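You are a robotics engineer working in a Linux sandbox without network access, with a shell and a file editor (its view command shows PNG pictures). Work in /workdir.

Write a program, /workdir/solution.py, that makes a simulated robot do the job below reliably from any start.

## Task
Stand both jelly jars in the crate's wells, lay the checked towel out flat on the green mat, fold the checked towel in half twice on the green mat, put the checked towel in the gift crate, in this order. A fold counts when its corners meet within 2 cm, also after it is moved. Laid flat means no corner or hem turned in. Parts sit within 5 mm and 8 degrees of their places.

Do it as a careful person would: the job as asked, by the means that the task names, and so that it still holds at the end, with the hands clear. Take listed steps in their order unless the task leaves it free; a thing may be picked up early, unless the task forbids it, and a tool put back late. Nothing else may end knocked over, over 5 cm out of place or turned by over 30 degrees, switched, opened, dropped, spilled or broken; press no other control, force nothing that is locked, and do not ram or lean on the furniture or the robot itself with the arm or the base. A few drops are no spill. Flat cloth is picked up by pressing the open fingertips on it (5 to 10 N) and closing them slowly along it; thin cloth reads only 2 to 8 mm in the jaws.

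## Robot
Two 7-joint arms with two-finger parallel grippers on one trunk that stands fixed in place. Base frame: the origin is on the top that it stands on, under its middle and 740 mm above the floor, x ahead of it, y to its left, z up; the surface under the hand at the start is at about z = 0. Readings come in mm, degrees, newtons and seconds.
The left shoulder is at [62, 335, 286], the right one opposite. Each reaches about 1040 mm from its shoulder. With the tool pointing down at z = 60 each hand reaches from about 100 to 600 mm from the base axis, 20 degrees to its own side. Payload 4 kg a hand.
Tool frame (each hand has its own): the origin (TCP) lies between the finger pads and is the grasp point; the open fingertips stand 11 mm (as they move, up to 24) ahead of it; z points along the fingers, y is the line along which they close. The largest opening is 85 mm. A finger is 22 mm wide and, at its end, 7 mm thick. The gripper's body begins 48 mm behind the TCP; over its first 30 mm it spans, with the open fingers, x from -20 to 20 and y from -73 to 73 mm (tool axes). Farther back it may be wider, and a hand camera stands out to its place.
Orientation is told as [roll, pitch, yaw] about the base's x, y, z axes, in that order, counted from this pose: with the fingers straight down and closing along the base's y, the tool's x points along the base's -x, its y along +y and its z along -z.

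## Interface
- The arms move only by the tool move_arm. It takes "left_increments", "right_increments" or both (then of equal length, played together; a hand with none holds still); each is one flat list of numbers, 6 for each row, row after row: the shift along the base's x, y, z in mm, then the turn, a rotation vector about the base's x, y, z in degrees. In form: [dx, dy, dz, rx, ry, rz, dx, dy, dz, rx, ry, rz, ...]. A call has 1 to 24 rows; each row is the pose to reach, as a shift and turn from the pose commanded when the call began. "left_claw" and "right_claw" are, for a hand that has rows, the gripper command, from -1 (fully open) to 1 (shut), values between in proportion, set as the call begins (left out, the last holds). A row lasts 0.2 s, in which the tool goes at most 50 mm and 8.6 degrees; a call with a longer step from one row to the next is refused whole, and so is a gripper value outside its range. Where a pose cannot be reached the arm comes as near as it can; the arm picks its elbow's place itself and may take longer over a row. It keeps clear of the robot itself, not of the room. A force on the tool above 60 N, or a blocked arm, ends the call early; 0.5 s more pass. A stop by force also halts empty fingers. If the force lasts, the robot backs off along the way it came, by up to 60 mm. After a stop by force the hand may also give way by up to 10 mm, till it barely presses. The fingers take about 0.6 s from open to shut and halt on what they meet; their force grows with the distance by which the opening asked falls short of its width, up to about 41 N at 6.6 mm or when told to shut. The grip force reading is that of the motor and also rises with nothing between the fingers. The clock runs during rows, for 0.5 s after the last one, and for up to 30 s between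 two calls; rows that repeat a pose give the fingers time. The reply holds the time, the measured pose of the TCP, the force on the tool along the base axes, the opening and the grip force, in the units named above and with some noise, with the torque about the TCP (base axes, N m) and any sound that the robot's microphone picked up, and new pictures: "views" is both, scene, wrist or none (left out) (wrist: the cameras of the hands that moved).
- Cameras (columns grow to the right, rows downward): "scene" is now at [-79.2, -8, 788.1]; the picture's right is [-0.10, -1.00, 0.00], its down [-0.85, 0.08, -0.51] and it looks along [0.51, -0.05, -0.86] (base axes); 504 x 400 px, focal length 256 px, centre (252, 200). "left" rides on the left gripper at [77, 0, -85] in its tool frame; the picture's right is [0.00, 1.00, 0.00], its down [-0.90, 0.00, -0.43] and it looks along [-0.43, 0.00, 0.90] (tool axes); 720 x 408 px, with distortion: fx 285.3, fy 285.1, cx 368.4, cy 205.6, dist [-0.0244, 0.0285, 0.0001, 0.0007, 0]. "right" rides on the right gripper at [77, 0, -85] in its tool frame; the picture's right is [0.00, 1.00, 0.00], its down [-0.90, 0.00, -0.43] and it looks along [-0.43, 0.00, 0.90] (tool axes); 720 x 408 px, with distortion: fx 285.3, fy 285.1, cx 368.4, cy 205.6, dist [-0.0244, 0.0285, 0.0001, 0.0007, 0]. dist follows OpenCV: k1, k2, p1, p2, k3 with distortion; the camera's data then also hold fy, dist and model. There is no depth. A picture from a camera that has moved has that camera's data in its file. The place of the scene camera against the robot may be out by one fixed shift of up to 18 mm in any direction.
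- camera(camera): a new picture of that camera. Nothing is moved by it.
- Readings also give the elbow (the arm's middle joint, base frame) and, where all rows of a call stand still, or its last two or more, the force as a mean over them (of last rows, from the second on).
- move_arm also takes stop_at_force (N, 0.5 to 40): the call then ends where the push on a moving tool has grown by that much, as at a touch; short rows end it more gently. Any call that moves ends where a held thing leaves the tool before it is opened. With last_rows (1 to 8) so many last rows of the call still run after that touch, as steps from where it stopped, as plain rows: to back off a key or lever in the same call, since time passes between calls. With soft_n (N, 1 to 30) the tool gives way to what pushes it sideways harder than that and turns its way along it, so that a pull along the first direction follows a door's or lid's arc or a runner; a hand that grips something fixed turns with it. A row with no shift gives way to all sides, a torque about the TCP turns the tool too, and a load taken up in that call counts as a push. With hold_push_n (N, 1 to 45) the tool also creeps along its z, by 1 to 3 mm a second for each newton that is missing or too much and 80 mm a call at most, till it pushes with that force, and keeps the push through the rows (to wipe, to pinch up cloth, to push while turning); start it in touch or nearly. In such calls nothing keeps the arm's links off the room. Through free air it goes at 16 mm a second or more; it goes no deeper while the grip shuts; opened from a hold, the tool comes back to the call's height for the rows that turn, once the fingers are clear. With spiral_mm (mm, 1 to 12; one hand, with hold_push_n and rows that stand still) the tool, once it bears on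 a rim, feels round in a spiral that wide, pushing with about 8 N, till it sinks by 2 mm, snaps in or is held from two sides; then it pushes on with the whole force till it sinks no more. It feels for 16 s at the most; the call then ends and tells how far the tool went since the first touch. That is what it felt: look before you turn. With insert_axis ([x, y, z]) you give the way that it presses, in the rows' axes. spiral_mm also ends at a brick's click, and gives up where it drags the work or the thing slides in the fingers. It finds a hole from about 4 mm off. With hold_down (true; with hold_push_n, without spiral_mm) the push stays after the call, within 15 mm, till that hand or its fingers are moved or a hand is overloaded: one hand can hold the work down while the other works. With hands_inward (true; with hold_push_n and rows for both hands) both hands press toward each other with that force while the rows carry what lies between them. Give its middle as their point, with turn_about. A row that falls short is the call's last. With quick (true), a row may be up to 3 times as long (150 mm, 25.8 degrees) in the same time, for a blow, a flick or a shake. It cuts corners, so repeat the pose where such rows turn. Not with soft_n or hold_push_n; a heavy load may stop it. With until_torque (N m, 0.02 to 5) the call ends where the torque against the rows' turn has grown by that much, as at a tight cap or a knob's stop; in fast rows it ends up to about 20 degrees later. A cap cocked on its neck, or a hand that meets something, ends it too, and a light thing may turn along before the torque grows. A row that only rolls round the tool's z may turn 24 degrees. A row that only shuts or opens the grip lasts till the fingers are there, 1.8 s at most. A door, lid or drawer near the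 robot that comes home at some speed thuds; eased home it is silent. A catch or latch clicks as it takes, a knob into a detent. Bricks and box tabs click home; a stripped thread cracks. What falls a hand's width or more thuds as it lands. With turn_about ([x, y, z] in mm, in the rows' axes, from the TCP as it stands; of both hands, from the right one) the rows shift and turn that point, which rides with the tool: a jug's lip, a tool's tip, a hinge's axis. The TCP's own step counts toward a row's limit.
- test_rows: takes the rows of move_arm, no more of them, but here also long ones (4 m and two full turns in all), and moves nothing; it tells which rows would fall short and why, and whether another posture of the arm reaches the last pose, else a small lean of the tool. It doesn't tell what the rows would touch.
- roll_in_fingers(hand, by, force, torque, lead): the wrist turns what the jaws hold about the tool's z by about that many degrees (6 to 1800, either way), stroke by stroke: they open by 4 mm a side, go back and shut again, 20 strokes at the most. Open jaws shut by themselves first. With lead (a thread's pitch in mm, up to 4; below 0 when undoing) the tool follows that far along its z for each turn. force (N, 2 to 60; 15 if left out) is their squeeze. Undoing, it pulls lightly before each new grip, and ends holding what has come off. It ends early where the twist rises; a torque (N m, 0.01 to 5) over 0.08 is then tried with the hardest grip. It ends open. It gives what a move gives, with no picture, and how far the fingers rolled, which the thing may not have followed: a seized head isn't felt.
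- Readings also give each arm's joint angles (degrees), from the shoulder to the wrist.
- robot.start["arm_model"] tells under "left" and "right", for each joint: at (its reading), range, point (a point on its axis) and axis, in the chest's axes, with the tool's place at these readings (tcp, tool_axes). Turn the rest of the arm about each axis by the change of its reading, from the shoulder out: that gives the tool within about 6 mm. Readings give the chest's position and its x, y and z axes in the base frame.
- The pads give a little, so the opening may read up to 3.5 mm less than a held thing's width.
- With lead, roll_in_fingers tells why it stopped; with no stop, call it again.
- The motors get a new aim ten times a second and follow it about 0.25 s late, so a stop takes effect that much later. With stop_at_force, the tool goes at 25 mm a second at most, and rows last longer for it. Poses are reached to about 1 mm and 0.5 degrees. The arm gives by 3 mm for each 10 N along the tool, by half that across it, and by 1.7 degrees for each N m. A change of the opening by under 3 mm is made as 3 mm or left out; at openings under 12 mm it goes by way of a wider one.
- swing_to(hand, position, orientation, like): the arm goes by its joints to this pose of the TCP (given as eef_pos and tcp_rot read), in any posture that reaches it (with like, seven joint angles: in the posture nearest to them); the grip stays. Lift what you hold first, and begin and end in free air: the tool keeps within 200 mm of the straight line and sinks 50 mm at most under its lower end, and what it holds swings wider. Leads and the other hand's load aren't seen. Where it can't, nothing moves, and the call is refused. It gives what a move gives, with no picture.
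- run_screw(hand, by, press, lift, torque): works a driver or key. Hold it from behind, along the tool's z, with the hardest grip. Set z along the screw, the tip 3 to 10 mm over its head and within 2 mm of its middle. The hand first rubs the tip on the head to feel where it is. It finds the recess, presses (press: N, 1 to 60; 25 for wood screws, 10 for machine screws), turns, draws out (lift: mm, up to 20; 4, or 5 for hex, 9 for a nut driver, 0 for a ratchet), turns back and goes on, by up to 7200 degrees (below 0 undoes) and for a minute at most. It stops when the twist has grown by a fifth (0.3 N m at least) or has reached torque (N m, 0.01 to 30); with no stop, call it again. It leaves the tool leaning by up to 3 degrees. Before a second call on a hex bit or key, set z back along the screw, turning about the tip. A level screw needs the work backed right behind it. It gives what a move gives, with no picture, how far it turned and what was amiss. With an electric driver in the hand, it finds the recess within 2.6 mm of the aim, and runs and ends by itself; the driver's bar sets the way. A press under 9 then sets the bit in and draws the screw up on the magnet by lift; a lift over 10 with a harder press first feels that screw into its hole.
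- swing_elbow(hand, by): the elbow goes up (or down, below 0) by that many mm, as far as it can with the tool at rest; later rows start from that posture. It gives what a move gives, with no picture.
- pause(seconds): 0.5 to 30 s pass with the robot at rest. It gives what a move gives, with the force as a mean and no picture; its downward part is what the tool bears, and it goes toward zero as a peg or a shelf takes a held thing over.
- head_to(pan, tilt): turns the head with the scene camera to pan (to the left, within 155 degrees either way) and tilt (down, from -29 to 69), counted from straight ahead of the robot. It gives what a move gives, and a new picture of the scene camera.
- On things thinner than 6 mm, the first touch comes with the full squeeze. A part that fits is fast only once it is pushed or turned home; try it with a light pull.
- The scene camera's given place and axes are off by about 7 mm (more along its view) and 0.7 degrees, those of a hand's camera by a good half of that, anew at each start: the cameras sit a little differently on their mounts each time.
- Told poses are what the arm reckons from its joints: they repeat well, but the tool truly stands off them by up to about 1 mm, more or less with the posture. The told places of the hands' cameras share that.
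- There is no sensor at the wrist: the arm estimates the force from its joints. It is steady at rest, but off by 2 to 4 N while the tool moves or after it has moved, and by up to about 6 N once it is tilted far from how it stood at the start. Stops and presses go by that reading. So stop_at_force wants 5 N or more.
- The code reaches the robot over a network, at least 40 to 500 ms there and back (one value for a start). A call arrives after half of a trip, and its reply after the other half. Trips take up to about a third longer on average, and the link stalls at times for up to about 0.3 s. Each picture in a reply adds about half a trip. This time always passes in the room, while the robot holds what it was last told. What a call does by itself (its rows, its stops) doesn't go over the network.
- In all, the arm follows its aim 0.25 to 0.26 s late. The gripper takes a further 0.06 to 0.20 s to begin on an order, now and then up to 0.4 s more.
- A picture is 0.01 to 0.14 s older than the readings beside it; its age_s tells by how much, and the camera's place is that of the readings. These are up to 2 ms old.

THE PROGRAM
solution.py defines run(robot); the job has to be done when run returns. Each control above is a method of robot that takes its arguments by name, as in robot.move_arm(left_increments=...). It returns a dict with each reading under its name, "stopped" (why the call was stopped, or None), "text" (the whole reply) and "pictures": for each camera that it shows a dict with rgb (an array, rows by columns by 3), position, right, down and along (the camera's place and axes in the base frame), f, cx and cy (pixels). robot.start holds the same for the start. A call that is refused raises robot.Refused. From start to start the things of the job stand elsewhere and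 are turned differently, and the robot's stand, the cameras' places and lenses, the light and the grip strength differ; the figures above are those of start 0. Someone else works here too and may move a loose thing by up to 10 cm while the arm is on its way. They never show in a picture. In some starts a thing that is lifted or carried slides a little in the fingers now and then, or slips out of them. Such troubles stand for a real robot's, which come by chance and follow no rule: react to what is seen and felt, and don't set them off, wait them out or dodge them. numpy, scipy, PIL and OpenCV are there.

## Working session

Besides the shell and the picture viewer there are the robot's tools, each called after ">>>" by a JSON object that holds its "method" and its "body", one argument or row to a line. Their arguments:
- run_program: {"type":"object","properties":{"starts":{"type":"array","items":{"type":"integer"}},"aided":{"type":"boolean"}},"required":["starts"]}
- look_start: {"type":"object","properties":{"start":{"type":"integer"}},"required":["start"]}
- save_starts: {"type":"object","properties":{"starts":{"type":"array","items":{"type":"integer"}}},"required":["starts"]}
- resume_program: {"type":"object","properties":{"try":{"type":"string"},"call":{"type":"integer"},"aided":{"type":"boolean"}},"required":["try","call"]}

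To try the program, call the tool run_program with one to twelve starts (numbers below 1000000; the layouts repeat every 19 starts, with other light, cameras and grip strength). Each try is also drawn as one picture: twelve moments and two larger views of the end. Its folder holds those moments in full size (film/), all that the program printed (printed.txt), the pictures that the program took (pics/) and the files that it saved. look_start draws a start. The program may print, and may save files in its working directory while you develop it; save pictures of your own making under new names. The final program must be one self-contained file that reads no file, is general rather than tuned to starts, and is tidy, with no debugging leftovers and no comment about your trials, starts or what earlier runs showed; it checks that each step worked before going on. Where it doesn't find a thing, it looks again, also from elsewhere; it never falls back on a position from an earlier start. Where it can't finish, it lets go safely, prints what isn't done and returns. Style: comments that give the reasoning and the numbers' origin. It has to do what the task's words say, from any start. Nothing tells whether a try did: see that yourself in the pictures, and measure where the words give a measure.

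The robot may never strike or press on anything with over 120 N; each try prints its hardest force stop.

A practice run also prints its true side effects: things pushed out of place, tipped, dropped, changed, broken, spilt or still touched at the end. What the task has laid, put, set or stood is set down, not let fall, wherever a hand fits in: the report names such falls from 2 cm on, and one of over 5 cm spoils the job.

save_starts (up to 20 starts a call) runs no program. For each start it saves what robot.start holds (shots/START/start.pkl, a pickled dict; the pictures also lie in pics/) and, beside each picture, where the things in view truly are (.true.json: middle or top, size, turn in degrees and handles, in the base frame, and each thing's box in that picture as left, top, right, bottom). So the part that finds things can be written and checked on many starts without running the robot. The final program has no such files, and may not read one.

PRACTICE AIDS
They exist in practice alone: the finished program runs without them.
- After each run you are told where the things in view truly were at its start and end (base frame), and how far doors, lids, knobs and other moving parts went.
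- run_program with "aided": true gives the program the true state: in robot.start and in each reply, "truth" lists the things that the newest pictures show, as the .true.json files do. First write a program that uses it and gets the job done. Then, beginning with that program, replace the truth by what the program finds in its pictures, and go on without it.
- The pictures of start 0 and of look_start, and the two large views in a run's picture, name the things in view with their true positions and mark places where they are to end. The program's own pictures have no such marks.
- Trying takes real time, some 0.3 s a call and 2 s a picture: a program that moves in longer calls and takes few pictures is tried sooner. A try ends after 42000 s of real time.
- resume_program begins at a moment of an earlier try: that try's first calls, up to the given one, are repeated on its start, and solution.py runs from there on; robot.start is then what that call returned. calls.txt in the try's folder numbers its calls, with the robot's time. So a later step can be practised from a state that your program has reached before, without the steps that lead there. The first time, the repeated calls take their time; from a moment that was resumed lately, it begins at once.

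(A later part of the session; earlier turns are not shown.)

```bash
cd /workdir && cat src/60_cloth.py
```

```text
# ---------------------------------------------------------------- handling the towel

class Grip:
    """A pinch: the fingers come down `opening` apart round `centre`, in line with
    `inward`. The outer finger does the travelling, so that the rest of the towel
    stays as it lies, and the pinch ends where the inner finger came down."""

    def __init__(self, centre, inward, opening, slide=None):
        self.centre, self.inward, self.opening = centre, unit(inward), opening
        self.slide = opening / 2 if slide is None else slide
        self.point = centre + self.inward * self.slide

    def yaws(self, hand, turn=0):
        """The yaws that close along this grip and leave the wrist room to turn."""
        yaws = wrapped(bearing(self.inward) + np.array([-90, 90]), 130 * SIDE[hand])
        return [yaw for yaw in yaws
                if all(-12 <= angle * SIDE[hand] <= 285 for angle in (yaw, yaw + turn))]


def corner_grip(corner, along, across, kind):
    a, c, angle, opening, slide = kind
    along, across = unit(along), unit(across)
    x, y = heading(angle)
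    return Grip(corner + a * along + c * across, x * along + y * across, opening, slide)


def tip_grip(tip, other):
    if tip.quality < 0.3:
        return Grip(tip.point + 34 * tip.inward, tip.inward, 48, 0)
    along, across = sorted(tip.hems, key=lambda hem: -hem @ (other.point - tip.point))
    return corner_grip(tip.point + max(tip.gap - 5, 0) * tip.inward, along, across, V["grip"])


def touching(pose, by=0.0):
    """The pose with the fingers' lower edge `by` mm over the mat."""
    return shifted(pose, z=MAT.height + by + 11 * np.sin(np.radians(np.hypot(*pose[4:]))))


def near_hem(mat):
    """Where the near hem is to lie along the mat: far enough out for the right hand
    to work beside its own arm's foot, near enough for the far hem to be on the mat."""
    return max(-125.0, 122 - mat[0])


class Lay:
    """The plan for lifting the towel by two tips and laying it out.

    It is laid further out than its place on the mat, where both hands can get
    at any part of it, and from where it can be slid home."""

    def __init__(self, bench, towel, tips):
        self.mat = bench.mat
        left, right = tips["left"], tips["right"]
        self.grips = {"left": tip_grip(left, right), "right": tip_grip(right, left)}
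        chord = self.grips["right"].point - self.grips["left"].point
        self.span = np.linalg.norm(chord)
        self.turn = wrapped(self.mat[2] - 90 - bearing(chord))
        self.inset = np.mean([abs((self.grips[h].point - tips[h].point) @ left_of(unit(chord)))
                              for h in HANDS])
        length = dist(left.point, right.point)
        corners = [p.quality > 0.3 and p.hem_towards(q) is not None for p, q in ((left, right), (right, left))]
        self.drop = TOWEL_SHORT if length > TOWEL_SHORT + 35 else TOWEL_LONG
        side = TOWEL_LONG + TOWEL_SHORT - self.drop
        whole = all(corners) and length > TOWEL_SHORT - 35
        self.widest = min(self.span + side - length + 20 if whole else TOWEL_LONG, TOWEL_LONG)
        self.leftmost = 200 if corners[0] else 165
        # Laid with the body trailing on the side where it lay, the held hem ends
        # the same way up as it was pinched, and unfolds when the fingers open.
        middle = (left.point + right.point) / 2
        ahead = (towel.plan.xy[towel.mask].mean(0) - middle) @ left_of(chord) > 0
        hemmed = any(corners) or towel.hem_between(left.point, right.point) > 0.4 * length
        self.way = -1 if ahead and hemmed else 1
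        self.finishing = whole and self.drop == TOWEL_SHORT and self.way > 0

    def options(self):
        """Pairs of pinch poses, the least awkward first."""
        options = []
        for yaws in itertools.product(*(self.grips[hand].yaws(hand, self.turn) for hand in HANDS)):
            poses = {hand: level_pose(hand, self.grips[hand].centre, 0, yaw)
                     for hand, yaw in zip(HANDS, yaws)}
            self.yaws = {hand: yaw + self.turn for hand, yaw in zip(HANDS, yaws)}
            ends = self.ends(self.span + 20)
            every = [*poses.values(), *ends.values()]
            if any(pose is None for pose in every):
                continue
            if min(map(gap_between, (poses, self.pinched(poses), self.held(0, 0, self.span)))) > 10:
                cost = sum(np.hypot(*pose[4:]) + 0.1 * abs(abs(pose[3]) - 120) for pose in every)
                options.append((cost + 0.5 * abs(self.turn), poses))
        return options

    def pinched(self, poses):
        return {hand: shifted(pose, self.grips[hand].point - pose[:2]) for hand, pose in poses.items()}

    def held(self, x, z, span, middle=None):
        """The hands' poses with the towel held across the mat, x from its middle."""
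        if middle is None:
            middle = FOLD_MIDDLE if self.drop == TOWEL_SHORT else max(self.leftmost - span / 2, FOLD_MIDDLE)
        return {hand: hand_pose(placed(self.mat, (x, middle + SIDE[hand] * span / 2)), z, self.yaws[hand])
                for hand in HANDS}

    def near(self):
        """Where along the mat the near edge is to come to lie."""
        return (300 if self.drop == TOWEL_SHORT else 255) - self.mat[0]

    def stations(self):
        """Where along the mat the hands set out and where they end. They go further
        than the towel is long, so that its lower end is dragged straight."""
        if self.way < 0:
            return min(self.near() + self.drop + 100, 690 - self.mat[0]), self.near() + self.inset
        return 175 - self.mat[0], self.near() + self.drop - self.inset

    def hanging(self):
        return self.drop - self.inset + 35

    def lifting(self, poses):
        """Up, then over to the start, turning as one rigid pair."""
        goal = self.held(self.stations()[0], self.hanging(), self.span, FOLD_MIDDLE)
        start, end = (np.mean([pair[hand][:2] for hand in HANDS], 0) for pair in (poses, goal))
        paths = {}
        for hand, pose in poses.items():
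            paths[hand] = [shifted(pose, z=60)]
            for part in (0.25, 0.5, 0.75, 1):
                pivot = np.r_[start + part * (end - start), part * self.turn]
                paths[hand].append(hand_pose(
                    placed(pivot, pose[:2] - start), 60 + np.sin(part * np.pi / 2) * (goal[hand][2] - 60),
                    pose[3] + part * self.turn, pose[4:] * (1 - part)))
        return paths

    def ends(self, span):
        return {hand: level_pose(hand, pose[:2], 0, pose[3])
                for hand, pose in self.held(self.stations()[1], 0, span).items()}

    def laying(self, span):
        """A shallow first leg sweeps the bottom hem back as it lands, then 45 degrees
        down lay the cloth without slack."""
        start, end = self.stations()
        paths = {}
        for hand, last in self.ends(span).items():
            if last is None:
                last = leaned_into_reach(hand, self.held(end, 0, span)[hand])
            legs = ((start, self.hanging()), (start + 0.3 * (end - start), self.hanging() - 75),
                    (end - self.way * 25, 32))
            paths[hand] = [self.held(x, z, span)[hand] for x, z in legs]
            paths[hand][-1][4:] = last[4:]
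            paths[hand] += [shifted(touching(last, 20), self.way * 6 * heading(self.mat[2])),
                            touching(last, 5)]
        return paths


class Cloth:
    """Spreads, folds and stows the towel."""

    def __init__(self, bench):
        self.bench, self.arms = bench, bench.arms
        self.tried = []

    def holds(self, hands):
        return all(self.arms.width(hand) > 1 for hand in hands)

    def pinch(self, grips, poses):
        """Press the open fingertips on the cloth, close them, and lift a little."""
        arms = self.arms
        arms.move(arms.over({hand: shifted(pose, z=70) for hand, pose in poses.items()}),
                  {hand: grip.opening for hand, grip in grips.items()})
        missing = list(grips)
        for deeper in (0, 7):
            arms.move({hand: [shifted(touching(poses[hand], 5), deeper * grips[hand].inward)]
                       for hand in missing}, {hand: grips[hand].opening for hand in missing}, step=35)
            arms.move({hand: [arms.pose(hand)] * 4 + [shifted(arms.pose(hand), grips[hand].slide * grips[hand].inward)]
                       for hand in missing}, step=10, hold_push_n=PRESS)
            arms.move(dict.fromkeys(missing, []), dict.fromkeys(missing, 0), rest=3, hold_push_n=PRESS)
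            for _ in missing:
                # The call ends early if the cloth slips from one of the hands.
                if arms.try_move({hand: [shifted(arms.pose(hand), z=28)] for hand in missing}, step=15):
                    break
            missing = [hand for hand in grips if not self.holds([hand])]
            if not missing:
                return
        raise Setback("the fingers shut on nothing")

    def smooth_out(self, grips, turn):
        """Undo a pinch the way it was made: press down and open along the cloth."""
        arms = self.arms
        arms.move(dict.fromkeys(grips, []), rest=3, hold_push_n=PRESS - 2)
        arms.move({hand: [shifted(arms.pose(hand), placed(np.array([0, 0, turn]), -grip.slide * grip.inward))]
                   for hand, grip in grips.items()},
                  {hand: grip.opening + 6 for hand, grip in grips.items()}, step=10, rest=2,
                  hold_push_n=PRESS - 2)
        arms.move({hand: [shifted(arms.pose(hand), z=60)] for hand in grips}, step=30, views=DEV_VIEWS)

    def choose_lay(self, towel):
        """The most promising lay that the arms can follow, and the poses for its pinches."""
        options = []
        pairs = [(score, a, b) for score, a, b in ranked_pairs(towel) if not any(
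            dist(np.sort([a.point, b.point], 0), failed).max() < 25 for failed in self.tried)]
        for score, a, b in pairs[:16]:
            for pair in ((a, b), (b, a)):
                lay = Lay(self.bench, towel, dict(zip(HANDS, pair)))
                options += [(0.6 * cost - score - 300 * lay.finishing, lay, poses, pair) for cost, poses in lay.options()
                            if all(map(self.bench.clear_of_crate, poses.values()))]
        for cost, lay, poses, (a, b) in sorted(options, key=lambda option: option[0])[:30]:
            lay.yaws = {hand: pose[3] + lay.turn for hand, pose in poses.items()}
            ok = self.arms.can_follow(joined(self.arms.over(poses), lay.lifting(lay.pinched(poses)), lay.laying(lay.span + 20)))
            note("option", round(-cost), a.point.round(), round(a.quality, 1), b.point.round(), round(b.quality, 1), "turn", round(lay.turn), "way", str(lay.way) + "F" * int(lay.finishing),
                 "drop", lay.drop, "yaws", [round(p[3]) for p in poses.values()], ok)
            if ok:
                self.tried.append(np.sort([a.point, b.point], 0))
                return lay, poses
        return None, None

    def lay_out(self, towel):
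        """Lift the towel by the best two tips, pull it taut and lay it out. Returns
        points round the place where it should now lie."""
        arms = self.arms
        lay, poses = self.choose_lay(towel)
        if lay is None:
            return self.drag_to_mat(towel)
        self.pinch(lay.grips, poses)
        now = {hand: arms.pose(hand) for hand in HANDS}
        lay.span = dist(now["left"][:2], now["right"][:2])
        arms.move(lay.lifting(now))
        apart = unit(arms.pose("left")[:2] - arms.pose("right")[:2]) * max(lay.widest - lay.span, 4) / 2
        arms.move({hand: [shifted(arms.pose(hand), SIDE[hand] * apart)] for hand in HANDS},
                  step=5, stop_at_force=TAUT, views=DEV_SCENE)
        if not self.holds(HANDS):
            raise Setback("the towel slipped from the fingers")
        span = max(dist(arms.pose("left")[:2], arms.pose("right")[:2]) - 5, lay.span)
        note("span", lay.span, span, lay.widest)
        if span > TOWEL_SHORT + 20:
            lay.drop = min(lay.drop, TOWEL_SHORT)
        arms.move(lay.laying(span), step=35)
        self.smooth_out(lay.grips, lay.turn)
        self.tried.clear()
        sides = (-250, 260) if span > 300 else (-100 - span / 2, 260)
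        return placed(lay.mat, [(lay.near() + x, y) for x in (-35, lay.drop + 20) for y in sides])

    def drag_to_mat(self, towel):
        """Where two hands cannot get at the towel, one draws it out over the mat."""
        arms, bench = self.arms, self.bench
        middle = towel.line.mean(0)
        for tip in sorted(towel.tips(), key=lambda tip: -dist(tip.point, middle) - 300 * tip.quality):
            grip = Grip(tip.point + 34 * tip.inward, tip.inward, 48, 0)
            if any(dist(tip.point, failed).max() < 25 for failed in self.tried):
                continue
            for hand in HANDS[::-1]:
                for yaw in grip.yaws(hand):
                    pose = level_pose(hand, grip.centre, 0, yaw)
                    if pose is None or not bench.clear_of_crate(pose):
                        continue
                    if arms.can_follow(joined(arms.over({hand: pose}), self.trailing(hand, pose))):
                        self.tried.append(np.array([tip.point] * 2))
                        self.pinch({hand: grip}, {hand: pose})
                        return self.trail(hand)
        self.tried.clear()
        raise Setback("no part of the towel is in reach")

    def trailing(self, hand, pose):
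        """The way of one hand that lays the towel down in a line along the middle of the mat."""
        y = self.bench.mat[1] + 60
        return {hand: [shifted(pose, z=max(pose[2], 300)), hand_pose((260, y), 420, pose[3]),
                       hand_pose((640, y), 30, pose[3])]}

    def trail(self, hand):
        arms = self.arms
        other, = set(HANDS) - {hand}
        arms.move(arms.over({other: self.bench.parked(other)}))
        arms.move(self.trailing(hand, arms.pose(hand)), step=35)
        arms.move({hand: []}, {hand: 45}, rest=2)
        return [(x, self.bench.mat[1] + y) for x in (200, 680) for y in (-120, 240)]

    def can_slide(self, towel):
        """Whether the towel is all but flat, with a good long hem facing the robot and room to go."""
        right, _, _, left = local_to(self.bench.mat, towel.quad())
        good = [tip for tip in towel.tips() if tip.quality > 0.7]
        return (towel.area > 0.86 * TOWEL_LONG * TOWEL_SHORT and abs(dist(left, right) - TOWEL_LONG) < 20
                and abs(bearing(left - right) - 90) < 15 and abs(left[1] + right[1]) / 2 < 70
                and near_hem(self.bench.mat) + 60 < min(left[0], right[0]) and max(left[0], right[0]) < 130
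                and all(any(dist(tip.point, corner) < 15 for tip in good) for corner in towel.quad()[[0, 3]]))

    def slide_home(self, towel):
        """A pinch leaves the hem that it held tucked under. Fingertips pressed on the opposite hem
        slide the towel to its place, which rolls the tuck out, and they leave no mark themselves."""
        arms, mat = self.arms, self.bench.mat
        right, _, _, left = towel.quad()
        start = np.r_[(left + right) / 2, bearing(left - right) - 90]
        goal = np.r_[placed(mat, (near_hem(mat), FOLD_MIDDLE)), mat[2]]
        spots = {hand: (30, SIDE[hand] * (dist(left, right) / 2 - 38)) for hand in HANDS}
        ends = level_pair({hand: placed(goal, spots[hand]) for hand in HANDS}, 0,
                          {hand: 40 * SIDE[hand] for hand in HANDS})
        poses = {hand: hand_pose(placed(start, spots[hand]), 0, end[3], end[4:]) for hand, end in ends.items()}
        arms.move(arms.over({hand: shifted(pose, z=70) for hand, pose in poses.items()}), dict.fromkeys(HANDS, 20))
        arms.move({hand: [touching(pose, 5)] for hand, pose in poses.items()}, step=35)
        arms.move({hand: [arms.pose(hand)] * 4 + [shifted(end, z=arms.pose(hand)[2])] for hand, end in ends.items()},
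                  step=10, hold_push_n=PRESS, views=DEV_VIEWS)
        arms.move({hand: [shifted(arms.pose(hand), z=60)] for hand in HANDS}, step=30)
        return placed(goal, [(x, y) for x in (-30, TOWEL_SHORT + 25) for y in (-250, 250)])

    def misfit(self, towel, size):
        """How far the outline is from a rectangle of this size that lies along the
        mat's sides: the worst error of a side, and the most that a corner lacks."""
        corners = towel.quad()
        sides = dist(corners, np.roll(corners, -1, 0))
        lacking = [dist(towel.line, corner).min() for corner in corners]
        note("quad", corners.round().tolist(), "sides", sides, "lacking", np.array(lacking),
             "area", round(towel.area / size[0] / size[1], 3))
        return np.abs(sides - np.tile(size, 2)).max(), max(lacking)

    def lies_flat(self, towel):
        sides, corner = self.misfit(towel, (TOWEL_SHORT, TOWEL_LONG))
        on_mat = (np.abs(local_to(self.bench.mat, towel.quad())) < MAT.size / 2 - 3).all()
        return sides < 12 and corner < 10 and on_mat and towel.area > 0.955 * TOWEL_LONG * TOWEL_SHORT

    def spread(self, expected):
        for _ in range(V["lays"]):
            towel = self.bench.look_at_towel(expected)
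            note("towel", towel)
            if self.lies_flat(towel):
                return towel
            try:
                expected = self.slide_home(towel) if self.can_slide(towel) else self.lay_out(towel)
            except Setback as setback:
                print("Trying the towel again:", setback)
                expected = self.let_go() or towel.line
        raise Setback("the towel does not lie flat")

    def let_go(self):
        """Lay down whatever cloth is held, away from the table's edges, open, and rise."""
        arms, expected = self.arms, None
        poses = {hand: arms.pose(hand) for hand in HANDS if 1 < arms.width(hand) < 15}
        try:
            if len(poses) == 1 and min(pose[2] for pose in poses.values()) > 60:
                expected = self.trail(*poses)
            elif poses and min(pose[2] for pose in poses.values()) > 60:
                arms.move(joined(carried(poses, np.array([520, self.bench.mat[1] + FOLD_MIDDLE]), 0, 30)), step=35)
        except (Setback, arms.robot.Refused) as setback:
            print("Letting go here:", setback)
        if poses:
            arms.try_move(dict.fromkeys(poses, []), dict.fromkeys(poses, 45), rest=2)
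        arms.try_move({hand: [shifted(arms.pose(hand), z=max(arms.pose(hand)[2], TRAVEL))] for hand in HANDS})
        self.bench.park()
        return expected
```

```bash
cd /workdir && cat src/65_fold.py src/70_run.py && cat dev/z1.py dev/b2.py dev/build.sh
```

```text
# ---------------------------------------------------------------- folding and stowing

def carried(poses, middle, turn, z):
    """The hands' poses, moved to a new middle and turned as one rigid pair."""
    start, pivot = middle_of(poses), np.r_[0, 0, turn]
    return {hand: hand_pose(middle + placed(pivot, pose[:2] - start), z, pose[3] + turn, placed(pivot, pose[4:]))
            for hand, pose in poses.items()}


def middle_of(poses):
    return np.mean([pose[:2] for pose in poses.values()], 0)


def joined(*stations):
    """Paths through stations, each of which gives a pose or a path for each hand."""
    return {hand: [pose for station in stations for pose in np.reshape(station[hand], (-1, 6))]
            for hand in stations[0]}


def level_pair(points, z, yaws):
    poses = {hand: level_pose(hand, points[hand], z, yaws[hand]) for hand in HANDS}
    if any(pose is None for pose in poses.values()):
        raise Setback("the towel is out of reach")
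    return poses


class CreaseGrip:
    """Both hands astride the long crease of the folded towel. A pinch from above takes the
    top layer alone; a finger that comes along the mat from outside pushes up all layers."""

    def __init__(self, towel):
        right, _, _, left = towel.quad()
        along = unit(right - left)
        self.inward = left_of(along)
        self.opening = V["depth"] + V["outside"]
        points = {"left": towel.inside_edge(left + 25 * along, self.inward, V["depth"]),
                  "right": towel.inside_edge(right - 25 * along, self.inward, V["depth"])}
        self.held = level_pair(points, 0, {"left": bearing(along) + 360, "right": bearing(along)})

    def poses(self, closed, z=0):
        """The poses with the fingers closed by this share. The inner finger stays where it is,
        on the cloth, and the hand tilts to keep the outer one lower by the cloth's thickness."""
        width = self.opening * (1 - closed)
        tilt = min(np.degrees(V["thick"] / (width + 7)), 1.8 * V["thick"])
        return {hand: hand_pose(pose[:2] - width / 2 * self.inward, z, pose[3], pose[4:] - tilt * self.inward)
                for hand, pose in self.held.items()}


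class Folder:
    def __init__(self, cloth):
        self.cloth, self.bench, self.arms = cloth, cloth.bench, cloth.arms

    def check_reach(self, poses, *stations):
        if not self.arms.can_follow(joined(self.arms.over(poses), *stations)):
            raise Setback("the arms cannot follow the fold")

    def follow(self, stations, step):
        self.arms.move(joined(*stations), step=step, views=DEV_VIEWS)
        if not self.cloth.holds(stations[0]):
            raise Setback("the towel slipped from the fingers")

    def release(self, hands, way):
        """Open, with room on the side to which the standing crease falls, and rise."""
        arms = self.arms
        arms.move({hand: [shifted(arms.pose(hand), 8 * way)] for hand in hands}, dict.fromkeys(hands, 36), rest=1)
        arms.move({hand: [shifted(arms.pose(hand), z=TRAVEL)] for hand in hands}, step=25, views=DEV_VIEWS)

    def fold_lengthwise(self, towel):
        arms, mat = self.arms, self.bench.mat
        near_right, far_right, far_left, near_left = towel.quad()
        points = {"left": towel.halfway(far_left, near_left, V["inset"]), "right": towel.halfway(near_right, far_right, V["inset"])}
        across = bearing(points["left"] - points["right"])
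        poses = level_pair(points, 0, {"left": across, "right": across - 360})
        half = dist(*points.values()) / 2
        ends = level_pair({hand: placed(mat, CREASE + (19, SIDE[hand] * half)) for hand in HANDS}, 14,
                          {"left": mat[2] + 90, "right": mat[2] - 270})
        out, drop = heading(mat[2]), TOWEL_SHORT / 2 - 25
        def before_end(back, z):
            return {hand: shifted(pose, back * out, z) for hand, pose in ends.items()}
        up = [{hand: shifted(pose, z=drop + 22) for hand, pose in poses.items()}, before_end(V["run"] * drop, drop + 22)]
        down = [before_end(0.86 * drop, 0.76 * drop), before_end(22, 34), ends]
        self.check_reach(poses, *up, *down)
        arms.move(arms.over({hand: shifted(pose, z=60) for hand, pose in poses.items()}), dict.fromkeys(HANDS, 51))
        arms.move({hand: [touching(pose, 6)] for hand, pose in poses.items()}, step=35)
        arms.move(dict.fromkeys(HANDS, []), rest=3, hold_push_n=PRESS)
        arms.move(dict.fromkeys(HANDS, []), dict.fromkeys(HANDS, 0), rest=4, hold_push_n=PRESS)
        self.follow([{hand: shifted(arms.pose(hand), z=28) for hand in HANDS}], 15)
        self.follow(up, 30)
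        self.follow(down, 24)
        self.release(["left"], -out)
        return half

    def fold_across(self, half):
        arms, mat = self.arms, self.bench.mat
        arms.move(arms.over({"left": self.bench.parked("left")}))
        path = []
        for x, y, z in V["page"]:
            out = np.array([x + 19, y * half / 192])
            azimuth = mat[2] + (bearing(out) if z > 20 else 90)
            rise = np.degrees(np.arctan2(z - 18, np.linalg.norm(out)))
            path.append({"right": hand_pose(placed(mat, CREASE + out), z, azimuth - 180, -V["lean share"] * rise * heading(azimuth))})
        self.follow(path[:4], 25)
        self.follow(path[4:], 25)
        self.release(["right"], -heading(mat[2]))
        return self.look()

    def look(self):
        corners = CREASE + [(x, y) for x in (-25, TOWEL_SHORT / 2 + 25) for y in (-30, TOWEL_LONG / 2 + 30)]
        towel = self.bench.look_at_towel(placed(self.bench.mat, corners), 10.0)
        note("towel", towel)
        self.cloth.misfit(towel, (TOWEL_SHORT / 2, TOWEL_LONG / 2))
        return towel

    def straddle(self, grip):
        arms = self.arms
        arms.move(arms.over(grip.poses(0, 70)), dict.fromkeys(HANDS, grip.opening))
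        arms.move({hand: [touching(pose, 6)] for hand, pose in grip.poses(0).items()}, step=35)
        arms.move(dict.fromkeys(HANDS, []), rest=3, hold_push_n=V["edge press"], views=DEV_VIEWS)
        for closed in (0.22, 0.45, 0.7, 1):
            arms.move({hand: [shifted(pose, z=arms.pose(hand)[2])] for hand, pose in grip.poses(closed).items()},
                      dict.fromkeys(HANDS, grip.opening * (1 - closed)), rest=1 + 2 * (closed == 1),
                      hold_push_n=V["edge press"], views=DEV_VIEWS if closed == 1 else None)
        self.follow([{hand: shifted(arms.pose(hand), -8 * grip.inward, 26) for hand in HANDS}], 15)

    def stow(self, towel):
        arms, bench = self.arms, self.bench
        grip = CreaseGrip(towel)
        poses, tail = grip.held, TOWEL_SHORT / 2 - V["depth"]
        turn = wrapped(bench.crate[2] - 90 - bearing(grip.inward))
        # The hem is drawn straight on, like a trailer's axle, round a pivot in line with it.
        hem = middle_of(poses) + tail * grip.inward
        radius = local_to(bench.crate, hem)[0] - BAY_MIDDLE[0]
        pivot = hem + radius * left_of(grip.inward)
        curve = []
        for part in np.linspace(0.125, 1, 8):
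            z = 30 + (V["over z"] - 30) * part
            lead = tail - 0.45 * (z - 15)
            hands = hem - lead * grip.inward
            curve.append(carried(poses, placed(np.r_[pivot, part * turn], hands - pivot), part * turn, z))
        def at(y, z): return carried(poses, placed(bench.crate, BAY_MIDDLE + (0, y)), turn, z)
        wall, end = -BAY_SIZE[1] / 2, TOWEL_SHORT / 4 - V["depth"] + 8
        curve = [pair for pair in curve if local_to(bench.crate, middle_of(pair))[1] < wall + 10]
        inside = [at(wall + 30, V["over z"]), at(wall + 70, V["in z"]), at(end - 15, 28), at(end, 22)]
        self.check_reach(grip.poses(0), *curve, *inside)
        self.straddle(grip)
        self.follow(curve[:2], 20)
        self.follow(curve[2:], 20)
        self.follow(inside[:2], 18)
        self.follow(inside[2:], 18)
        self.release(HANDS, left_of(heading(bench.crate[2])))
        bench.look({"left": camera_pose(bench.crate[:2] + (60, 20), 340, 180, 15), "right": bench.parked("right")})


CREASE = np.array([25.0, -40])

PRESS, TAUT = 7, 7
FOLD_MIDDLE = 8.0
V = {"grip": (21, 21, 45, 32, None), "lays": 7, "outside": 4, "edge press": 10, "depth": 48, "thick": 4.2, "inset": 25, "run": 1.3,
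     "page": [(20, -172, 80), (70, -105, 138), (100, 0, 160), (112, 82, 140), (100, 132, 108), (55, 173, 60), (25, 187, 34), (3, 192, 18)],
     "lean share": 0.4, "over z": 72, "in z": 45}
DEV_VIEWS = DEV_SCENE = None


def note(*words):
    pass


def run(robot):
    arms = Arms(robot)
    bench = Bench(arms)
    cloth = Cloth(bench)
    try:
        bench.survey()
        Jars(bench).stand_both()
        expected = placed(bench.mat, [(x, y) for x in (110, 460) for y in (-250, 130)])
        towel = cloth.spread(expected)
        folder = Folder(cloth)
        towel = folder.fold_across(folder.fold_lengthwise(towel))
        folder.stow(towel)
    except Setback as setback:
        print("Not done:", setback)
        cloth.let_go()
class HemGrip(CreaseGrip):
    def __init__(self, towel):
        _, right, left, _ = towel.quad()
        along = unit(right - left)
        self.inward = -left_of(along)
        self.opening = V["depth"] + V["outside"]
        points = {"left": towel.inside_edge(left + V["end"] * along, self.inward, V["depth"]),
                  "right": towel.inside_edge(right - V["end"] * along, self.inward, V["depth"])}
        self.held = level_pair(points, 0, {"left": bearing(along) + 360, "right": bearing(along)})

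def stow(self, towel):
    arms, bench = self.arms, self.bench
    grip = HemGrip(towel)
    poses, tail = grip.held, TOWEL_SHORT / 2 - V["depth"]
    turn = wrapped(bench.crate[2] + 90 - bearing(grip.inward))
    def at(y, z): return carried(poses, placed(bench.crate, BAY_MIDDLE + (0, y)), turn, z)
    start = middle_of(poses)
    up = [carried(poses, start + 0.12 * tail * grip.inward, 0, 0.6 * tail + 10), carried(poses, start + 0.6 * tail * grip.inward, 0, tail + 25),
          carried(poses, start + tail * grip.inward, 0, tail + 65)]
    for y0 in (120, 100, 85, 70):
        a, b = middle_of(up[-1]), middle_of(at(y0, 0))
        over = [carried(poses, a + (b - a) * (p, p), min(1, 1.4 * p) * turn, tail + 65) for p in (0.2, 0.4, 0.6, 0.8, 1)]
        end = V["depth"] - TOWEL_SHORT / 4 - 8
        inside = [at(y0, tail + 25), at(y0 - 45, tail - 10), at(5, 50), at(end + 15, 28), at(end, 22)]
        if y0 == 120: note("rows", np.c_[tuple(arms.rows(joined(arms.over(grip.poses(0)), *up, *over, *inside), 120, 60).values())][15:20])
        try: self.check_reach(grip.poses(0), *up, *over, *inside); break
        except Setback: pass
    else: return
    self.straddle(grip)
    self.follow(up, 20)
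    self.follow(over, 25)
    self.follow(inside[:2], 18)
    self.follow(inside[2:], 18)
    self.release(HANDS, -left_of(heading(bench.crate[2])))
    bench.look({"left": camera_pose(bench.crate[:2] + (60, 20), 340, 180, 15), "right": bench.parked("right")})
Folder.stow = stow

def _run(robot):
    arms = Arms(robot); bench = Bench(arms); cloth = Cloth(bench); bench.survey()
    folder = Folder(cloth); folder.stow(folder.look())
def setup(k):
    global DEV_VIEWS, DEV_SCENE
    DEV_VIEWS, DEV_SCENE = "wrist", "both"
    resumed([285, -219.8, .1], [306, 185, .1], [2.3, 2.8, 5.6, .3, .2, .4], [-.3, -.5, 4.7, -.1, -.5, .5])
    V.update(depth=42, end=22)
def setup(k):
    global DEV_VIEWS, DEV_SCENE
    DEV_VIEWS, DEV_SCENE = "wrist", "scene"
    V["lays"] = 9
    Jars.stand_both = lambda self: None
    V["grip"] = [(24, 35, 68, 50, None), (18, 35, 90, 50, None), (33, 33, 45, 50, None)][k % 3]
    if k in (0, 2, 4, 7, 10, 14): V["page"][-1] = (11, 192, 18); V["page"][-2] = (31, 187, 34)
    _S["sum"].append(f"k{k} g{k%3} page {V['page'][-1][0]}")
_stow = Folder.stow
def stow(self, towel):
    _stow(self, towel); c = np.array(_S["truth"]["checked towel"]["own_corners"], float); _S["sum"].append(f"END {dist(c[:, None], c).max():.0f}")
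Folder.stow = stow
#!/bin/bash
# build.sh [setup file]: with a setup file, a development build
cd /workdir
if [ -n "$1" ]; then cat src/*.py dev/draw.py dev/hook.py $1 > solution.py; else cat src/*.py > solution.py; fi
python3 -m py_compile solution.py && wc -l solution.py
```

```bash
cd /workdir && cat src/10_view.py src/15_kinds.py src/20_towel.py
```

```text
# ---------------------------------------------------------------- pictures

def unit(v):
    v = np.asarray(v, float)
    return v / (np.linalg.norm(v, axis=-1, keepdims=True) + 1e-12)


def heading(degrees):
    return np.array([np.cos(np.radians(degrees)), np.sin(np.radians(degrees))])


def bearing(v):
    return np.degrees(np.arctan2(v[1], v[0]))


def left_of(v):
    return np.asarray(v)[..., ::-1] * [-1, 1]


def dist(a, b):
    return np.linalg.norm(np.subtract(a, b), axis=-1)


def at_height(xy, z):
    xy = np.asarray(xy, float)
    return np.concatenate([xy, np.broadcast_to(z, xy.shape[:-1])[..., None]], -1)


def placed(pose, local):
    """Table points from points in the frame of a thing at pose (x, y, turn)."""
    along = heading(pose[2])
    return pose[:2] + np.asarray(local, float) @ [along, left_of(along)]


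def local_to(pose, xy):
    along = heading(pose[2])
    return (np.asarray(xy, float) - pose[:2]) @ np.array([along, left_of(along)]).T


def wrapped(degrees, middle=0):
    return (degrees - middle + 180) % 360 - 180 + middle


def disc(radius):
    return cv2.getStructuringElement(cv2.MORPH_ELLIPSE, (2 * int(radius) + 1,) * 2)


def blur(image, sigma):
    return cv2.GaussianBlur(np.asarray(image, np.float32), (0, 0), sigma)


class View:
    """A picture and its camera. Colours are compared as logarithms of channel
    ratios, which shadows and exposure leave alone."""

    def __init__(self, picture, camera, mount=np.zeros(6)):
        self.camera = camera
        self.told_place = np.array(picture["position"], float)
        self.told_axes = np.array([picture[k] for k in ("right", "down", "along")], float)
        self.focal = np.array([picture["f"], picture.get("fy", picture["f"])])
        self.centre = np.array([picture["cx"], picture["cy"]])
        self.lens = list(picture.get("dist", [0.0] * 5))
        self.rgb = np.asarray(picture["rgb"], np.float32)
        self.clear = np.ones(self.rgb.shape[:2], np.float32)
        if camera != "scene":
            for finger in FINGER_SHADOWS:
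                cv2.fillPoly(self.clear, [finger], 0.0)
        self.set_mount(mount)

    def set_mount(self, mount):
        """Correct the told pose by a shift (mm) and turn (degrees) in camera axes."""
        self.place = self.told_place + mount[:3] @ self.told_axes
        self.axes = Rotation.from_rotvec(mount[3:], degrees=True).as_matrix() @ self.told_axes

    def pixels(self, points):
        ray = (points - self.place) @ self.axes.T
        x, y = np.moveaxis(ray[..., :2] / np.maximum(ray[..., 2:], 1.0), -1, 0)
        k1, k2, p1, p2, k3 = self.lens
        r = np.minimum(x * x + y * y, 4.0)
        radial = 1 + r * (k1 + r * (k2 + r * k3))
        return self.centre + self.focal * np.stack(
            [x * radial + 2 * p1 * x * y + p2 * (r + 2 * x * x),
             y * radial + 2 * p2 * x * y + p1 * (r + 2 * y * y)], -1)

    def sample(self, points):
        """The colours at a 2-D array of base points, and which of them are in sight."""
        uv = self.pixels(points).astype(np.float32)
        rgb = cv2.remap(self.rgb, uv, None, cv2.INTER_LINEAR, borderMode=cv2.BORDER_REPLICATE)
        return rgb, cv2.remap(self.clear, uv, None, cv2.INTER_LINEAR) > 0.99


def log_ratio(rgb, over, under):
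    # The offset keeps the grain of dark pixels from looking like colour.
    return np.log((rgb[..., over] + 6) / (rgb[..., under] + 6))


def share(rgb, mix):
    """A mix of the channels relative to the brightness."""
    return rgb @ np.float32(mix) / (rgb.mean(-1) + 6)


class Plan:
    """A view redrawn as seen from straight above on the plane at height z;
    columns run along x and rows along y."""

    def __init__(self, view, low, high, z, step):
        self.low, self.step = np.array(low, float), step
        xs, ys = (np.arange(a, b, step) for a, b in zip(low, high))
        self.xy = np.stack(np.meshgrid(xs, ys), -1)
        self.rgb, self.seen = view.sample(at_height(self.xy, z))

    def read(self, image, xy):
        index = (np.asarray(xy) - self.low) / self.step
        flat = ndimage.map_coordinates(np.asarray(image, np.float32),
                                       index.reshape(-1, 2).T[::-1], order=1)
        return flat.reshape(index.shape[:-1])

    def inside(self, pose, size):
        return (np.abs(local_to(pose, self.xy)) < np.asarray(size) / 2).all(-1)


# ---------------------------------------------------------------- mat, crate and jars

def find_box(view, kind):
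    """The rough pose of the mat or the crate: a patch of its size and colour
    with another colour all round it. None if there is none in the picture."""
    plan = Plan(view, *WORK_AREA, kind.height / 2, 5.0)
    tone = share(plan.rgb, kind.mix)
    vote = np.where(plan.seen, np.clip(tone / kind.contrast - 1, -1, 1), 0)
    reach = np.arange(-70, 71) * plan.step
    grid = np.stack(np.meshgrid(reach, reach), -1)
    best, pose = 0.8, None
    for turn in range(-45, 46, 5):
        out = np.abs(grid @ np.array([heading(turn), left_of(heading(turn))]).T) - kind.size / 2
        patch, border = out.max(-1) < 0, np.abs(out.max(-1) - 20) < 12
        score = cv2.filter2D(vote, -1, patch / patch.sum() - border / border.sum(),
                             borderType=cv2.BORDER_CONSTANT)
        if score.max() > best:
            best, pose = score.max(), np.r_[plan.xy.reshape(-1, 2)[score.argmax()], turn]
    return pose


def box_outline(kind):
    """Points along a box's upper outer edge in its own frame, and their outward normals."""
    points, normals = [], []
    for normal in np.array([[1.0, 0], [0, 1], [-1, 0], [0, -1]]):
        half = np.abs(left_of(normal)) @ kind.size / 2 - 12
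        run = np.arange(-half, half, 8.0)[:, None]
        points += list(normal * kind.size / 2 + run * left_of(normal))
        normals += [normal] * len(run)
    return np.array(points), np.array(normals)


def find_steps(view, mix, points, outward, z, reach, least):
    """How far along `outward` from each point a mix of the channels drops most
    steeply, and whether it drops there by the share `least` of the brightness."""
    offsets = np.arange(-reach - 4, reach + 4.1, 0.5)
    rgb, seen = view.sample(at_height(points[:, None] + offsets[:, None] * outward[:, None], z))
    level = ndimage.gaussian_filter1d(rgb @ np.float32(mix), 2, axis=1)
    drop = level[:, :-10] - level[:, 10:]
    # The centre of the slope, unlike its peak, stays put in a grainy picture.
    slope = np.maximum(-np.gradient(level, axis=1), 0) ** 2
    slope *= np.abs(np.arange(len(offsets)) - 5 - drop.argmax(1)[:, None]) <= 6
    good = seen.all(1) & (drop.max(1) > least * rgb.mean((1, 2)))
    return slope @ offsets / (slope.sum(1) + 1e-9), good


def fit_boxes(views, boxes, mounts=None):
    """Refine the poses in `boxes` (kind: pose) on their outlines in the views and,
    if `mounts` is given, the hand cameras' mounting errors with them: seen from
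    opposite sides, a mounting error shifts an outline in opposite directions.
    Returns for each box how many points fit to a pixel, in the direction that has fewer."""
    kinds, cameras = list(boxes), list(mounts or {})

    def unpack(x):
        for i, kind in enumerate(kinds):
            boxes[kind] = x[3 * i:3 * i + 3].copy()
        for camera, mount in zip(cameras, x[3 * len(kinds):].reshape(-1, 6)):
            mounts[camera] = mount.copy()
        for view in views:
            if view.camera in cameras:
                view.set_mount(mounts[view.camera])

    def misfits(x):
        unpack(x)
        return [((view.pixels(at_height(placed(boxes[kind], local), z)) - found) * across).sum(-1)
                for view, kind, local, z, found, across in edges]

    def residuals(x):
        # The cameras are told to within about 4 mm and 0.4 degrees.
        prior = x[3 * len(kinds):].reshape(-1, 6) / [3, 3, 5, 0.4, 0.4, 0.4]
        misfit = np.concatenate(misfits(x))
        return np.r_[misfit / (1 + (misfit / slack) ** 2) ** 0.35, prior.ravel()]

    x = np.concatenate([boxes[k] for k in kinds] + [mounts[c] for c in cameras])
    for reach, slack in ((22, 4.0), (8, 1.0), (4, 0.5)):
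        edges = []
        for view, kind in itertools.product(views, kinds):
            local, normals = box_outline(kind)
            points = placed(boxes[kind], local)
            outward = placed(boxes[kind], normals) - boxes[kind][:2]
            # Where the camera sees a wall from outside, the outline is that wall's foot.
            z = kind.height * (((view.place[:2] - points) * outward).sum(1) < 0)
            shift, good = find_steps(view, kind.mix, points, outward, z[:, None], reach, kind.contrast)
            found = points + shift[:, None] * outward
            uv = view.pixels(at_height(found, z))
            across = left_of(unit(view.pixels(at_height(found + left_of(outward), z)) - uv))
            edges.append((view, kind, local[good], z[good], uv[good], across[good]))
        if sum(len(edge[2]) for edge in edges) < 20:
            return dict.fromkeys(kinds, 0)
        x = least_squares(residuals, x, x_scale="jac", max_nfev=15).x
    fitting = {kind: np.zeros(2) for kind in kinds}
    for (_, kind, local, *_), misfit in zip(edges, misfits(x)):
        fitting[kind] += (np.abs(local[np.abs(misfit) < 1]) == kind.size / 2).sum(0)
    return {kind: counts.min() for kind, counts in fitting.items()}


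def find_lids(view, low, high, z):
    """The centres of the jar lids at height z: a white label in a gold ring. Glare
    can bleach part of the ring, and there the white ends at the lid's edge instead."""
    plan = Plan(view, low, high, z, 2.0)
    yellow = share(plan.rgb, (0.5, 0.5, -1))
    x, y = np.meshgrid(*[np.arange(-15, 16) * plan.step] * 2)
    radius, sector = np.hypot(x, y), (np.arctan2(y, x) / np.pi * 4) // 1 % 8
    gold = []
    for k in range(8):
        ring = (sector == k) & (radius > LABEL_RADIUS) & (radius < LID_RADIUS)
        label = (sector == k) & (np.abs(radius - LABEL_RADIUS + 6) < 3)
        gold.append(cv2.filter2D(yellow, -1, ring / ring.sum() - label / label.sum()))
    gold = np.sort(gold, 0)
    score = np.minimum(gold, 0.4).mean(0) * (gold[0] > -0.1)
    score *= cv2.erode(plan.seen.astype(np.uint8), disc(13))
    spokes = heading(np.arange(0, 360, 7.5)).T
    nudges = np.stack(np.meshgrid(*[np.arange(-6, 6.1, 0.25)] * 2), -1).reshape(-1, 1, 2)
    lids = []
    for centre in plan.xy[(score > 0.12) & (score == cv2.dilate(score, disc(15)))]:
        for _ in range(2):
            start = centre + (LABEL_RADIUS + 2) * spokes
            shift, good = find_steps(view, (-0.2, 0, 1), start, spokes, z, 5, 0.1)
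            radii = dist(start + shift[:, None] * spokes, centre + nudges)
            off = np.minimum(np.abs(radii - LABEL_RADIUS), np.abs(radii - LID_RADIUS) + 0.2)
            best = (np.minimum(off, 1.5) ** 2 * good).sum(1).argmin()
            centre = centre + nudges[best, 0]
        if (good & (off[best] < 1.2)).mean() > 0.65 and all(dist(centre, c) > 30 for c in lids):
            lids.append(centre)
    return lids


MAT = Box((390.0, 540.0), 2.0, (-0.6, 1, -0.4), 0.1)
CRATE = Box((347.0, 208.0), 40.0, (1, 0, -1), 0.3)
# ---------------------------------------------------------------- the towel

class Towel:
    """The towel's outline in one view, and which stretches of it are hems."""

    STEP = 2.0  # spacing of the outline's points

    def __init__(self, view, centre, z, keep_out=()):
        plan = self.plan = Plan(view, np.subtract(centre, (400, 420)), np.add(centre, (400, 420)),
                                z, 1.25)
        self.dye = blur(log_ratio(plan.rgb, 0, 2), 0.8)
        self.mask = self.segment(keep_out)
        self.area = self.mask.sum() * plan.step ** 2
        if self.area > 0:
            self.trace()

    def segment(self, keep_out):
        """The dark checks show as dots of dye that nothing else on the table has.
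        All three shades are equally bright in the red channel, so the region is
        grown from the dots up to the strongest edge in that channel."""
        plan, px = self.plan, 1 / self.plan.step
        free = plan.seen.copy()
        for pose, size in keep_out:
            free &= ~plan.inside(pose, size)
        yellow = blur(log_ratio(plan.rgb, 1, 2), 2 * px)
        dots = cv2.morphologyEx(yellow, cv2.MORPH_TOPHAT, disc(15 * px)) > 0.25
        dots &= free & (log_ratio(plan.rgb, 0, 1) > 0.2) & (plan.rgb[..., 0] > 60)
        dots = cv2.morphologyEx(dots.astype(np.uint8), cv2.MORPH_OPEN, disc(2 * px))
        groups, count = ndimage.label(ndimage.distance_transform_edt(1 - dots) < 24 * px)
        if dots.sum() < 600 * px * px:
            return np.zeros_like(free)
        sizes = [ndimage.label(dots * (groups == k + 1))[1] for k in range(count)]
        dots = dots * (groups == np.argmax(sizes) + 1)
        away = ndimage.distance_transform_edt(1 - dots) * plan.step
        red = blur(plan.rgb[..., 0], 1)
        bright = red / (blur(red * dots, 20 * px) / (blur(dots, 20 * px) + 1e-6) + 1)
        # Overexposed orange turns yellow-green, but the mat is far darker.
        green = (blur(share(plan.rgb, MAT.mix), 1) > MAT.contrast) & (bright < 0.75)
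        grey = (away > 35) & (away < 80) & free & ~green
        cast = np.percentile(self.dye[grey], 30) if grey.sum() > 500 else 0.0
        warm = (self.dye > cast + 0.3) & (bright > 0.7) & (away < 28) & ~green & free
        cool = (self.dye < cast + 0.08) & (bright < 0.9)
        seeds = np.zeros(free.shape, np.int32)
        seeds[cv2.erode((green | cool | (bright < 0.4)).astype(np.uint8), disc(1)) > 0] = 1
        seeds[away > 34] = 1
        seeds[cv2.erode(warm.astype(np.uint8), disc(2)) > 0] = 2
        # What is out of sight seeds neither side, and its black border lets nothing through.
        relief = np.repeat((red * free).astype(np.uint8)[..., None], 3, -1)
        grown = (cv2.watershed(relief, seeds * free) == 2) & free
        grown = cv2.morphologyEx(grown.astype(np.uint8), cv2.MORPH_CLOSE, disc(3))
        parts, count = ndimage.label(cv2.morphologyEx(grown, cv2.MORPH_OPEN, disc(2)))
        if count == 0:
            return np.zeros_like(free)
        return ndimage.binary_fill_holes(parts == np.bincount(parts.ravel())[1:].argmax() + 1)

    def trace(self):
        plan = self.plan
        contour = max(cv2.findContours(self.mask.astype(np.uint8), cv2.RETR_EXTERNAL,
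                                       cv2.CHAIN_APPROX_NONE)[0], key=len)
        if cv2.contourArea(contour, True) < 0:
            contour = contour[::-1]
        line = ndimage.gaussian_filter1d(plan.low + contour[:, 0] * plan.step, 1.5, 0, mode="wrap")
        along = np.r_[0, np.cumsum(dist(line, np.roll(line, -1, 0)))]
        even = np.arange(0, along[-1], self.STEP)
        line = np.stack([np.interp(even, along[:-1], c, period=along[-1]) for c in line.T], -1)
        self.tangent = unit(np.roll(line, -6, 0) - np.roll(line, 6, 0))
        inward = left_of(self.tangent)
        # The mask ends one pixel short of the edge.
        self.line = line - plan.step * inward
        self.cut = plan.read(plan.seen, self.line - 5 * inward) < 0.5

        # Beside a hem the stripes run parallel to the outline, and a dyed stripe
        # begins right at the hem or half a period in. Folds cut the checks anywhere.
        depth = np.arange(3, 3 + PERIOD, 1.5)
        strip = np.minimum(plan.read(self.dye, self.line[:, None] + depth[:, None] * inward[:, None]), 1.6)
        strip -= strip.mean(1, keepdims=True)
        span = int(PERIOD / self.STEP)
        wave = ndimage.uniform_filter1d(strip @ np.exp(-2j * np.pi * depth / PERIOD), span, mode="wrap")
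        power = ndimage.uniform_filter1d((strip ** 2).sum(1), span, mode="wrap")
        wave *= np.exp(2j * np.pi * HEM_PHASE / PERIOD) / np.sqrt(power * len(depth) / 2 + 1e-6)
        self.wave = wave
        self.hem = np.where(self.cut, 0, wave.real - 0.5 * np.sign(wave.real) * np.minimum(
            np.abs(wave.imag), 2 * np.abs(wave.real)))

    def stretch(self, index, start, end):
        """Indices of the outline from `start` to `end` mm past a point (before it if negative)."""
        steps = np.arange(abs(start), abs(end), self.STEP) / self.STEP
        return (index + np.sign(end) * steps).astype(int) % len(self.line)

    def tips(self):
        """The places where the outline turns outward sharply."""
        line = self.line
        back, on = unit(np.roll(line, 12, 0) - line), unit(np.roll(line, -12, 0) - line)
        turn = np.degrees(np.arctan2((left_of(-back) * on).sum(1), (-back * on).sum(1)))
        peaks = (turn > 35) & (turn == ndimage.maximum_filter1d(turn, 35, mode="wrap"))
        found = [self.tip_at(i) for i in np.flatnonzero(peaks) if not self.cut[i]]
        found.sort(key=lambda tip: -tip.quality)
        return [tip for i, tip in enumerate(found)
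                if all(dist(tip.point, better.point) > 30 for better in found[:i])]

    def tip_at(self, index):
        """A tip is a corner of the towel where two hems meet at a right angle. The
        hems are also tried further out, past a curled or turned-in end."""
        point = self.line[index]
        near = self.plan.xy[self.mask]
        tip = Tip(point, unit(near[dist(near, point) < 55].mean(0) - point))
        for start, end, worth in ((10, 64, 1.0), (35, 95, 0.8), (60, 120, 0.6)):
            sides = [self.stretch(index, sign * start, sign * end) for sign in (1, -1)]
            lines = [fit_line(self.line[side]) for side in sides]
            hems = np.array([direction for _, direction in lines])
            hemlike = min(abs(self.hem[side[7:]].mean()) for side in sides)
            if hemlike < 0.55 or left_of(hems[0]) @ hems[1] < np.cos(np.radians(20)):
                continue
            corner = crossing(*lines)
            gap = dist(self.line, corner).min()
            quality = worth * np.clip((40 - gap) / 34, 0, 1)
            if quality > tip.quality:
                tip = Tip(corner, unit(hems.sum(0)), hems, quality, gap)
        return tip

    def hem_ends(self):
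        """Points 16 mm short of where a hem leaves the outline; gaps of 20 mm are bridged."""
        found = []
        for sign in (1, -1):
            hem = ndimage.maximum_filter1d(sign * self.hem > 0.55, 11, mode="wrap")
            hem = ndimage.minimum_filter1d(hem, 11 + 16, mode="wrap")
            found += [Tip(self.line[i], left_of(self.tangent[i]))
                      for i in np.flatnonzero(hem != np.roll(hem, 1))]
        return found

    def hem_between(self, a, b):
        """How much of the straight way from a to b has a hem beside it."""
        along = unit(b - a)
        local = (self.line - a) @ np.array([along, left_of(along)]).T
        beside = (local[:, 0] > 0) & (local[:, 0] < dist(a, b)) & (np.abs(local[:, 1]) < 35)
        beside &= np.abs(self.tangent @ along) > 0.9
        return abs(self.hem[beside & (np.abs(self.hem) > 0.55)].sum()) * self.STEP

    def quad(self):
        """The corners of the four straight sides that fit the outline best, in the
        order near right, far right, far left, near left."""
        corners = cv2.boxPoints(cv2.minAreaRect(self.line.astype(np.float32))).astype(float)
        middle = corners.mean(0)
        corners = np.array(sorted(corners, key=lambda c: bearing(c - middle)))
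        for band in (25, 8):
            lines = []
            for a, b in zip(corners, np.roll(corners, -1, 0)):
                along = unit(b - a)
                local = (self.line - a) @ np.array([along, left_of(along)]).T
                side = (np.abs(local[:, 1]) < band) & (self.tangent @ along > 0.8)
                lines.append(fit_line(self.line[side]) if side.sum() > 10 else (a, along))
            corners = np.array([crossing(lines[i - 1], lines[i]) for i in range(4)])
        return corners

    def halfway(self, a, b, inset):
        """The point `inset` inside the side from corner a to corner b that halves the cloth.
        The checks are centred on the towel, so it is on the nearest edge of a stripe,
        even where a ruffled end makes the outline's middle a few mm out."""
        along = unit(b - a)
        point = (a + b) / 2 + 25 * left_of(along)
        run, band = np.arange(-PERIOD, PERIOD, 1.0), np.arange(-9, 9, 2.0)
        strip = self.plan.read(self.dye, point + run[:, None, None] * along + band[:, None] * left_of(along))
        strip = np.minimum(strip, 1.6).mean(1)
        dyed = np.angle((strip - strip.mean()) @ np.exp(2j * np.pi * run / PERIOD)) * PERIOD / (2 * np.pi)
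        return self.inside_edge(point + (dyed % (PERIOD / 2) - PERIOD / 4) * along, left_of(along), inset)

    def inside_edge(self, point, inward, inset):
        """The point, moved along `inward` to lie `inset` inside the outline a finger's width around."""
        local = local_to(np.r_[point, bearing(inward)], self.line)
        edge = (np.abs(local[:, 1]) < 14) & (np.abs(local[:, 0]) < 60)
        if not edge.any():
            raise Setback("the towel's edge is not straight")
        return point + (np.percentile(local[edge, 0], 25) + inset) * inward

    def depth(self, xy):
        """How far inside the outline a point lies."""
        return cv2.pointPolygonTest(self.line.astype(np.float32), tuple(map(float, xy)), True)


class Tip:
    """A point of the outline; `quality` runs from 0 for a mere fold to 1 for a
    corner of the towel that lies flat, and `gap` is how much of a corner is missing."""

    def __init__(self, point, inward, hems=(), quality=0.0, gap=0.0):
        self.point, self.inward, self.hems, self.quality, self.gap = point, inward, hems, quality, gap

    def hem_towards(self, other):
        """The hem that runs from this corner to another point, if one does."""
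        along = unit(other.point - self.point)
        return next((hem for hem in self.hems if hem @ along > np.cos(np.radians(20))), None)


def fit_line(points):
    """A point on the line through the points and its direction, from first to last."""
    fit = cv2.fitLine(points.astype(np.float32), cv2.DIST_L1, 0, 0.01, 0.01).ravel().astype(float)
    return fit[2:], fit[:2] * (1 if fit[:2] @ (points[-1] - points[0]) >= 0 else -1)


def crossing(first, second):
    (a, u), (b, v) = first, second
    return a + u * ((b - a) @ left_of(v)) / (u @ left_of(v) + 1e-9)


def ranked_pairs(towel):
    """Pairs of places to hold the towel up by, the most promising first.

    Held by two corners of a hem it hangs flat. Held by one corner and a point
    on one of its hems, that corner's other hem hangs straight and offers two
    corners next time. Held by any two far points, it trails a corner. A hem
    that is not in sight all the way may have a flap on it, which stays draped over it."""
    pairs = []
    for a, b in itertools.combinations(towel.tips() + towel.hem_ends(), 2):
        span = dist(a.point, b.point)
        if span < 190:
            continue
        ends = [p.quality * (p.hem_towards(q) is not None) for p, q in ((a, b), (b, a))]
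        if span > TOWEL_LONG + 25:
            ends = [0, 0]
        long = span > TOWEL_SHORT + 35
        uncovered = min(towel.hem_between(a.point, b.point) / (0.85 * span - 25), 1) ** 2
        worth = max(ends) * (800 if long else 400) + min(ends) * (400 if span > TOWEL_SHORT - 35 else 100)
        score = span * (0.8 + 0.6 * uncovered) + worth * (0.3 + 0.7 * uncovered)
        pairs.append((score, a, b))
    return sorted(pairs, key=lambda pair: -pair[0])
```

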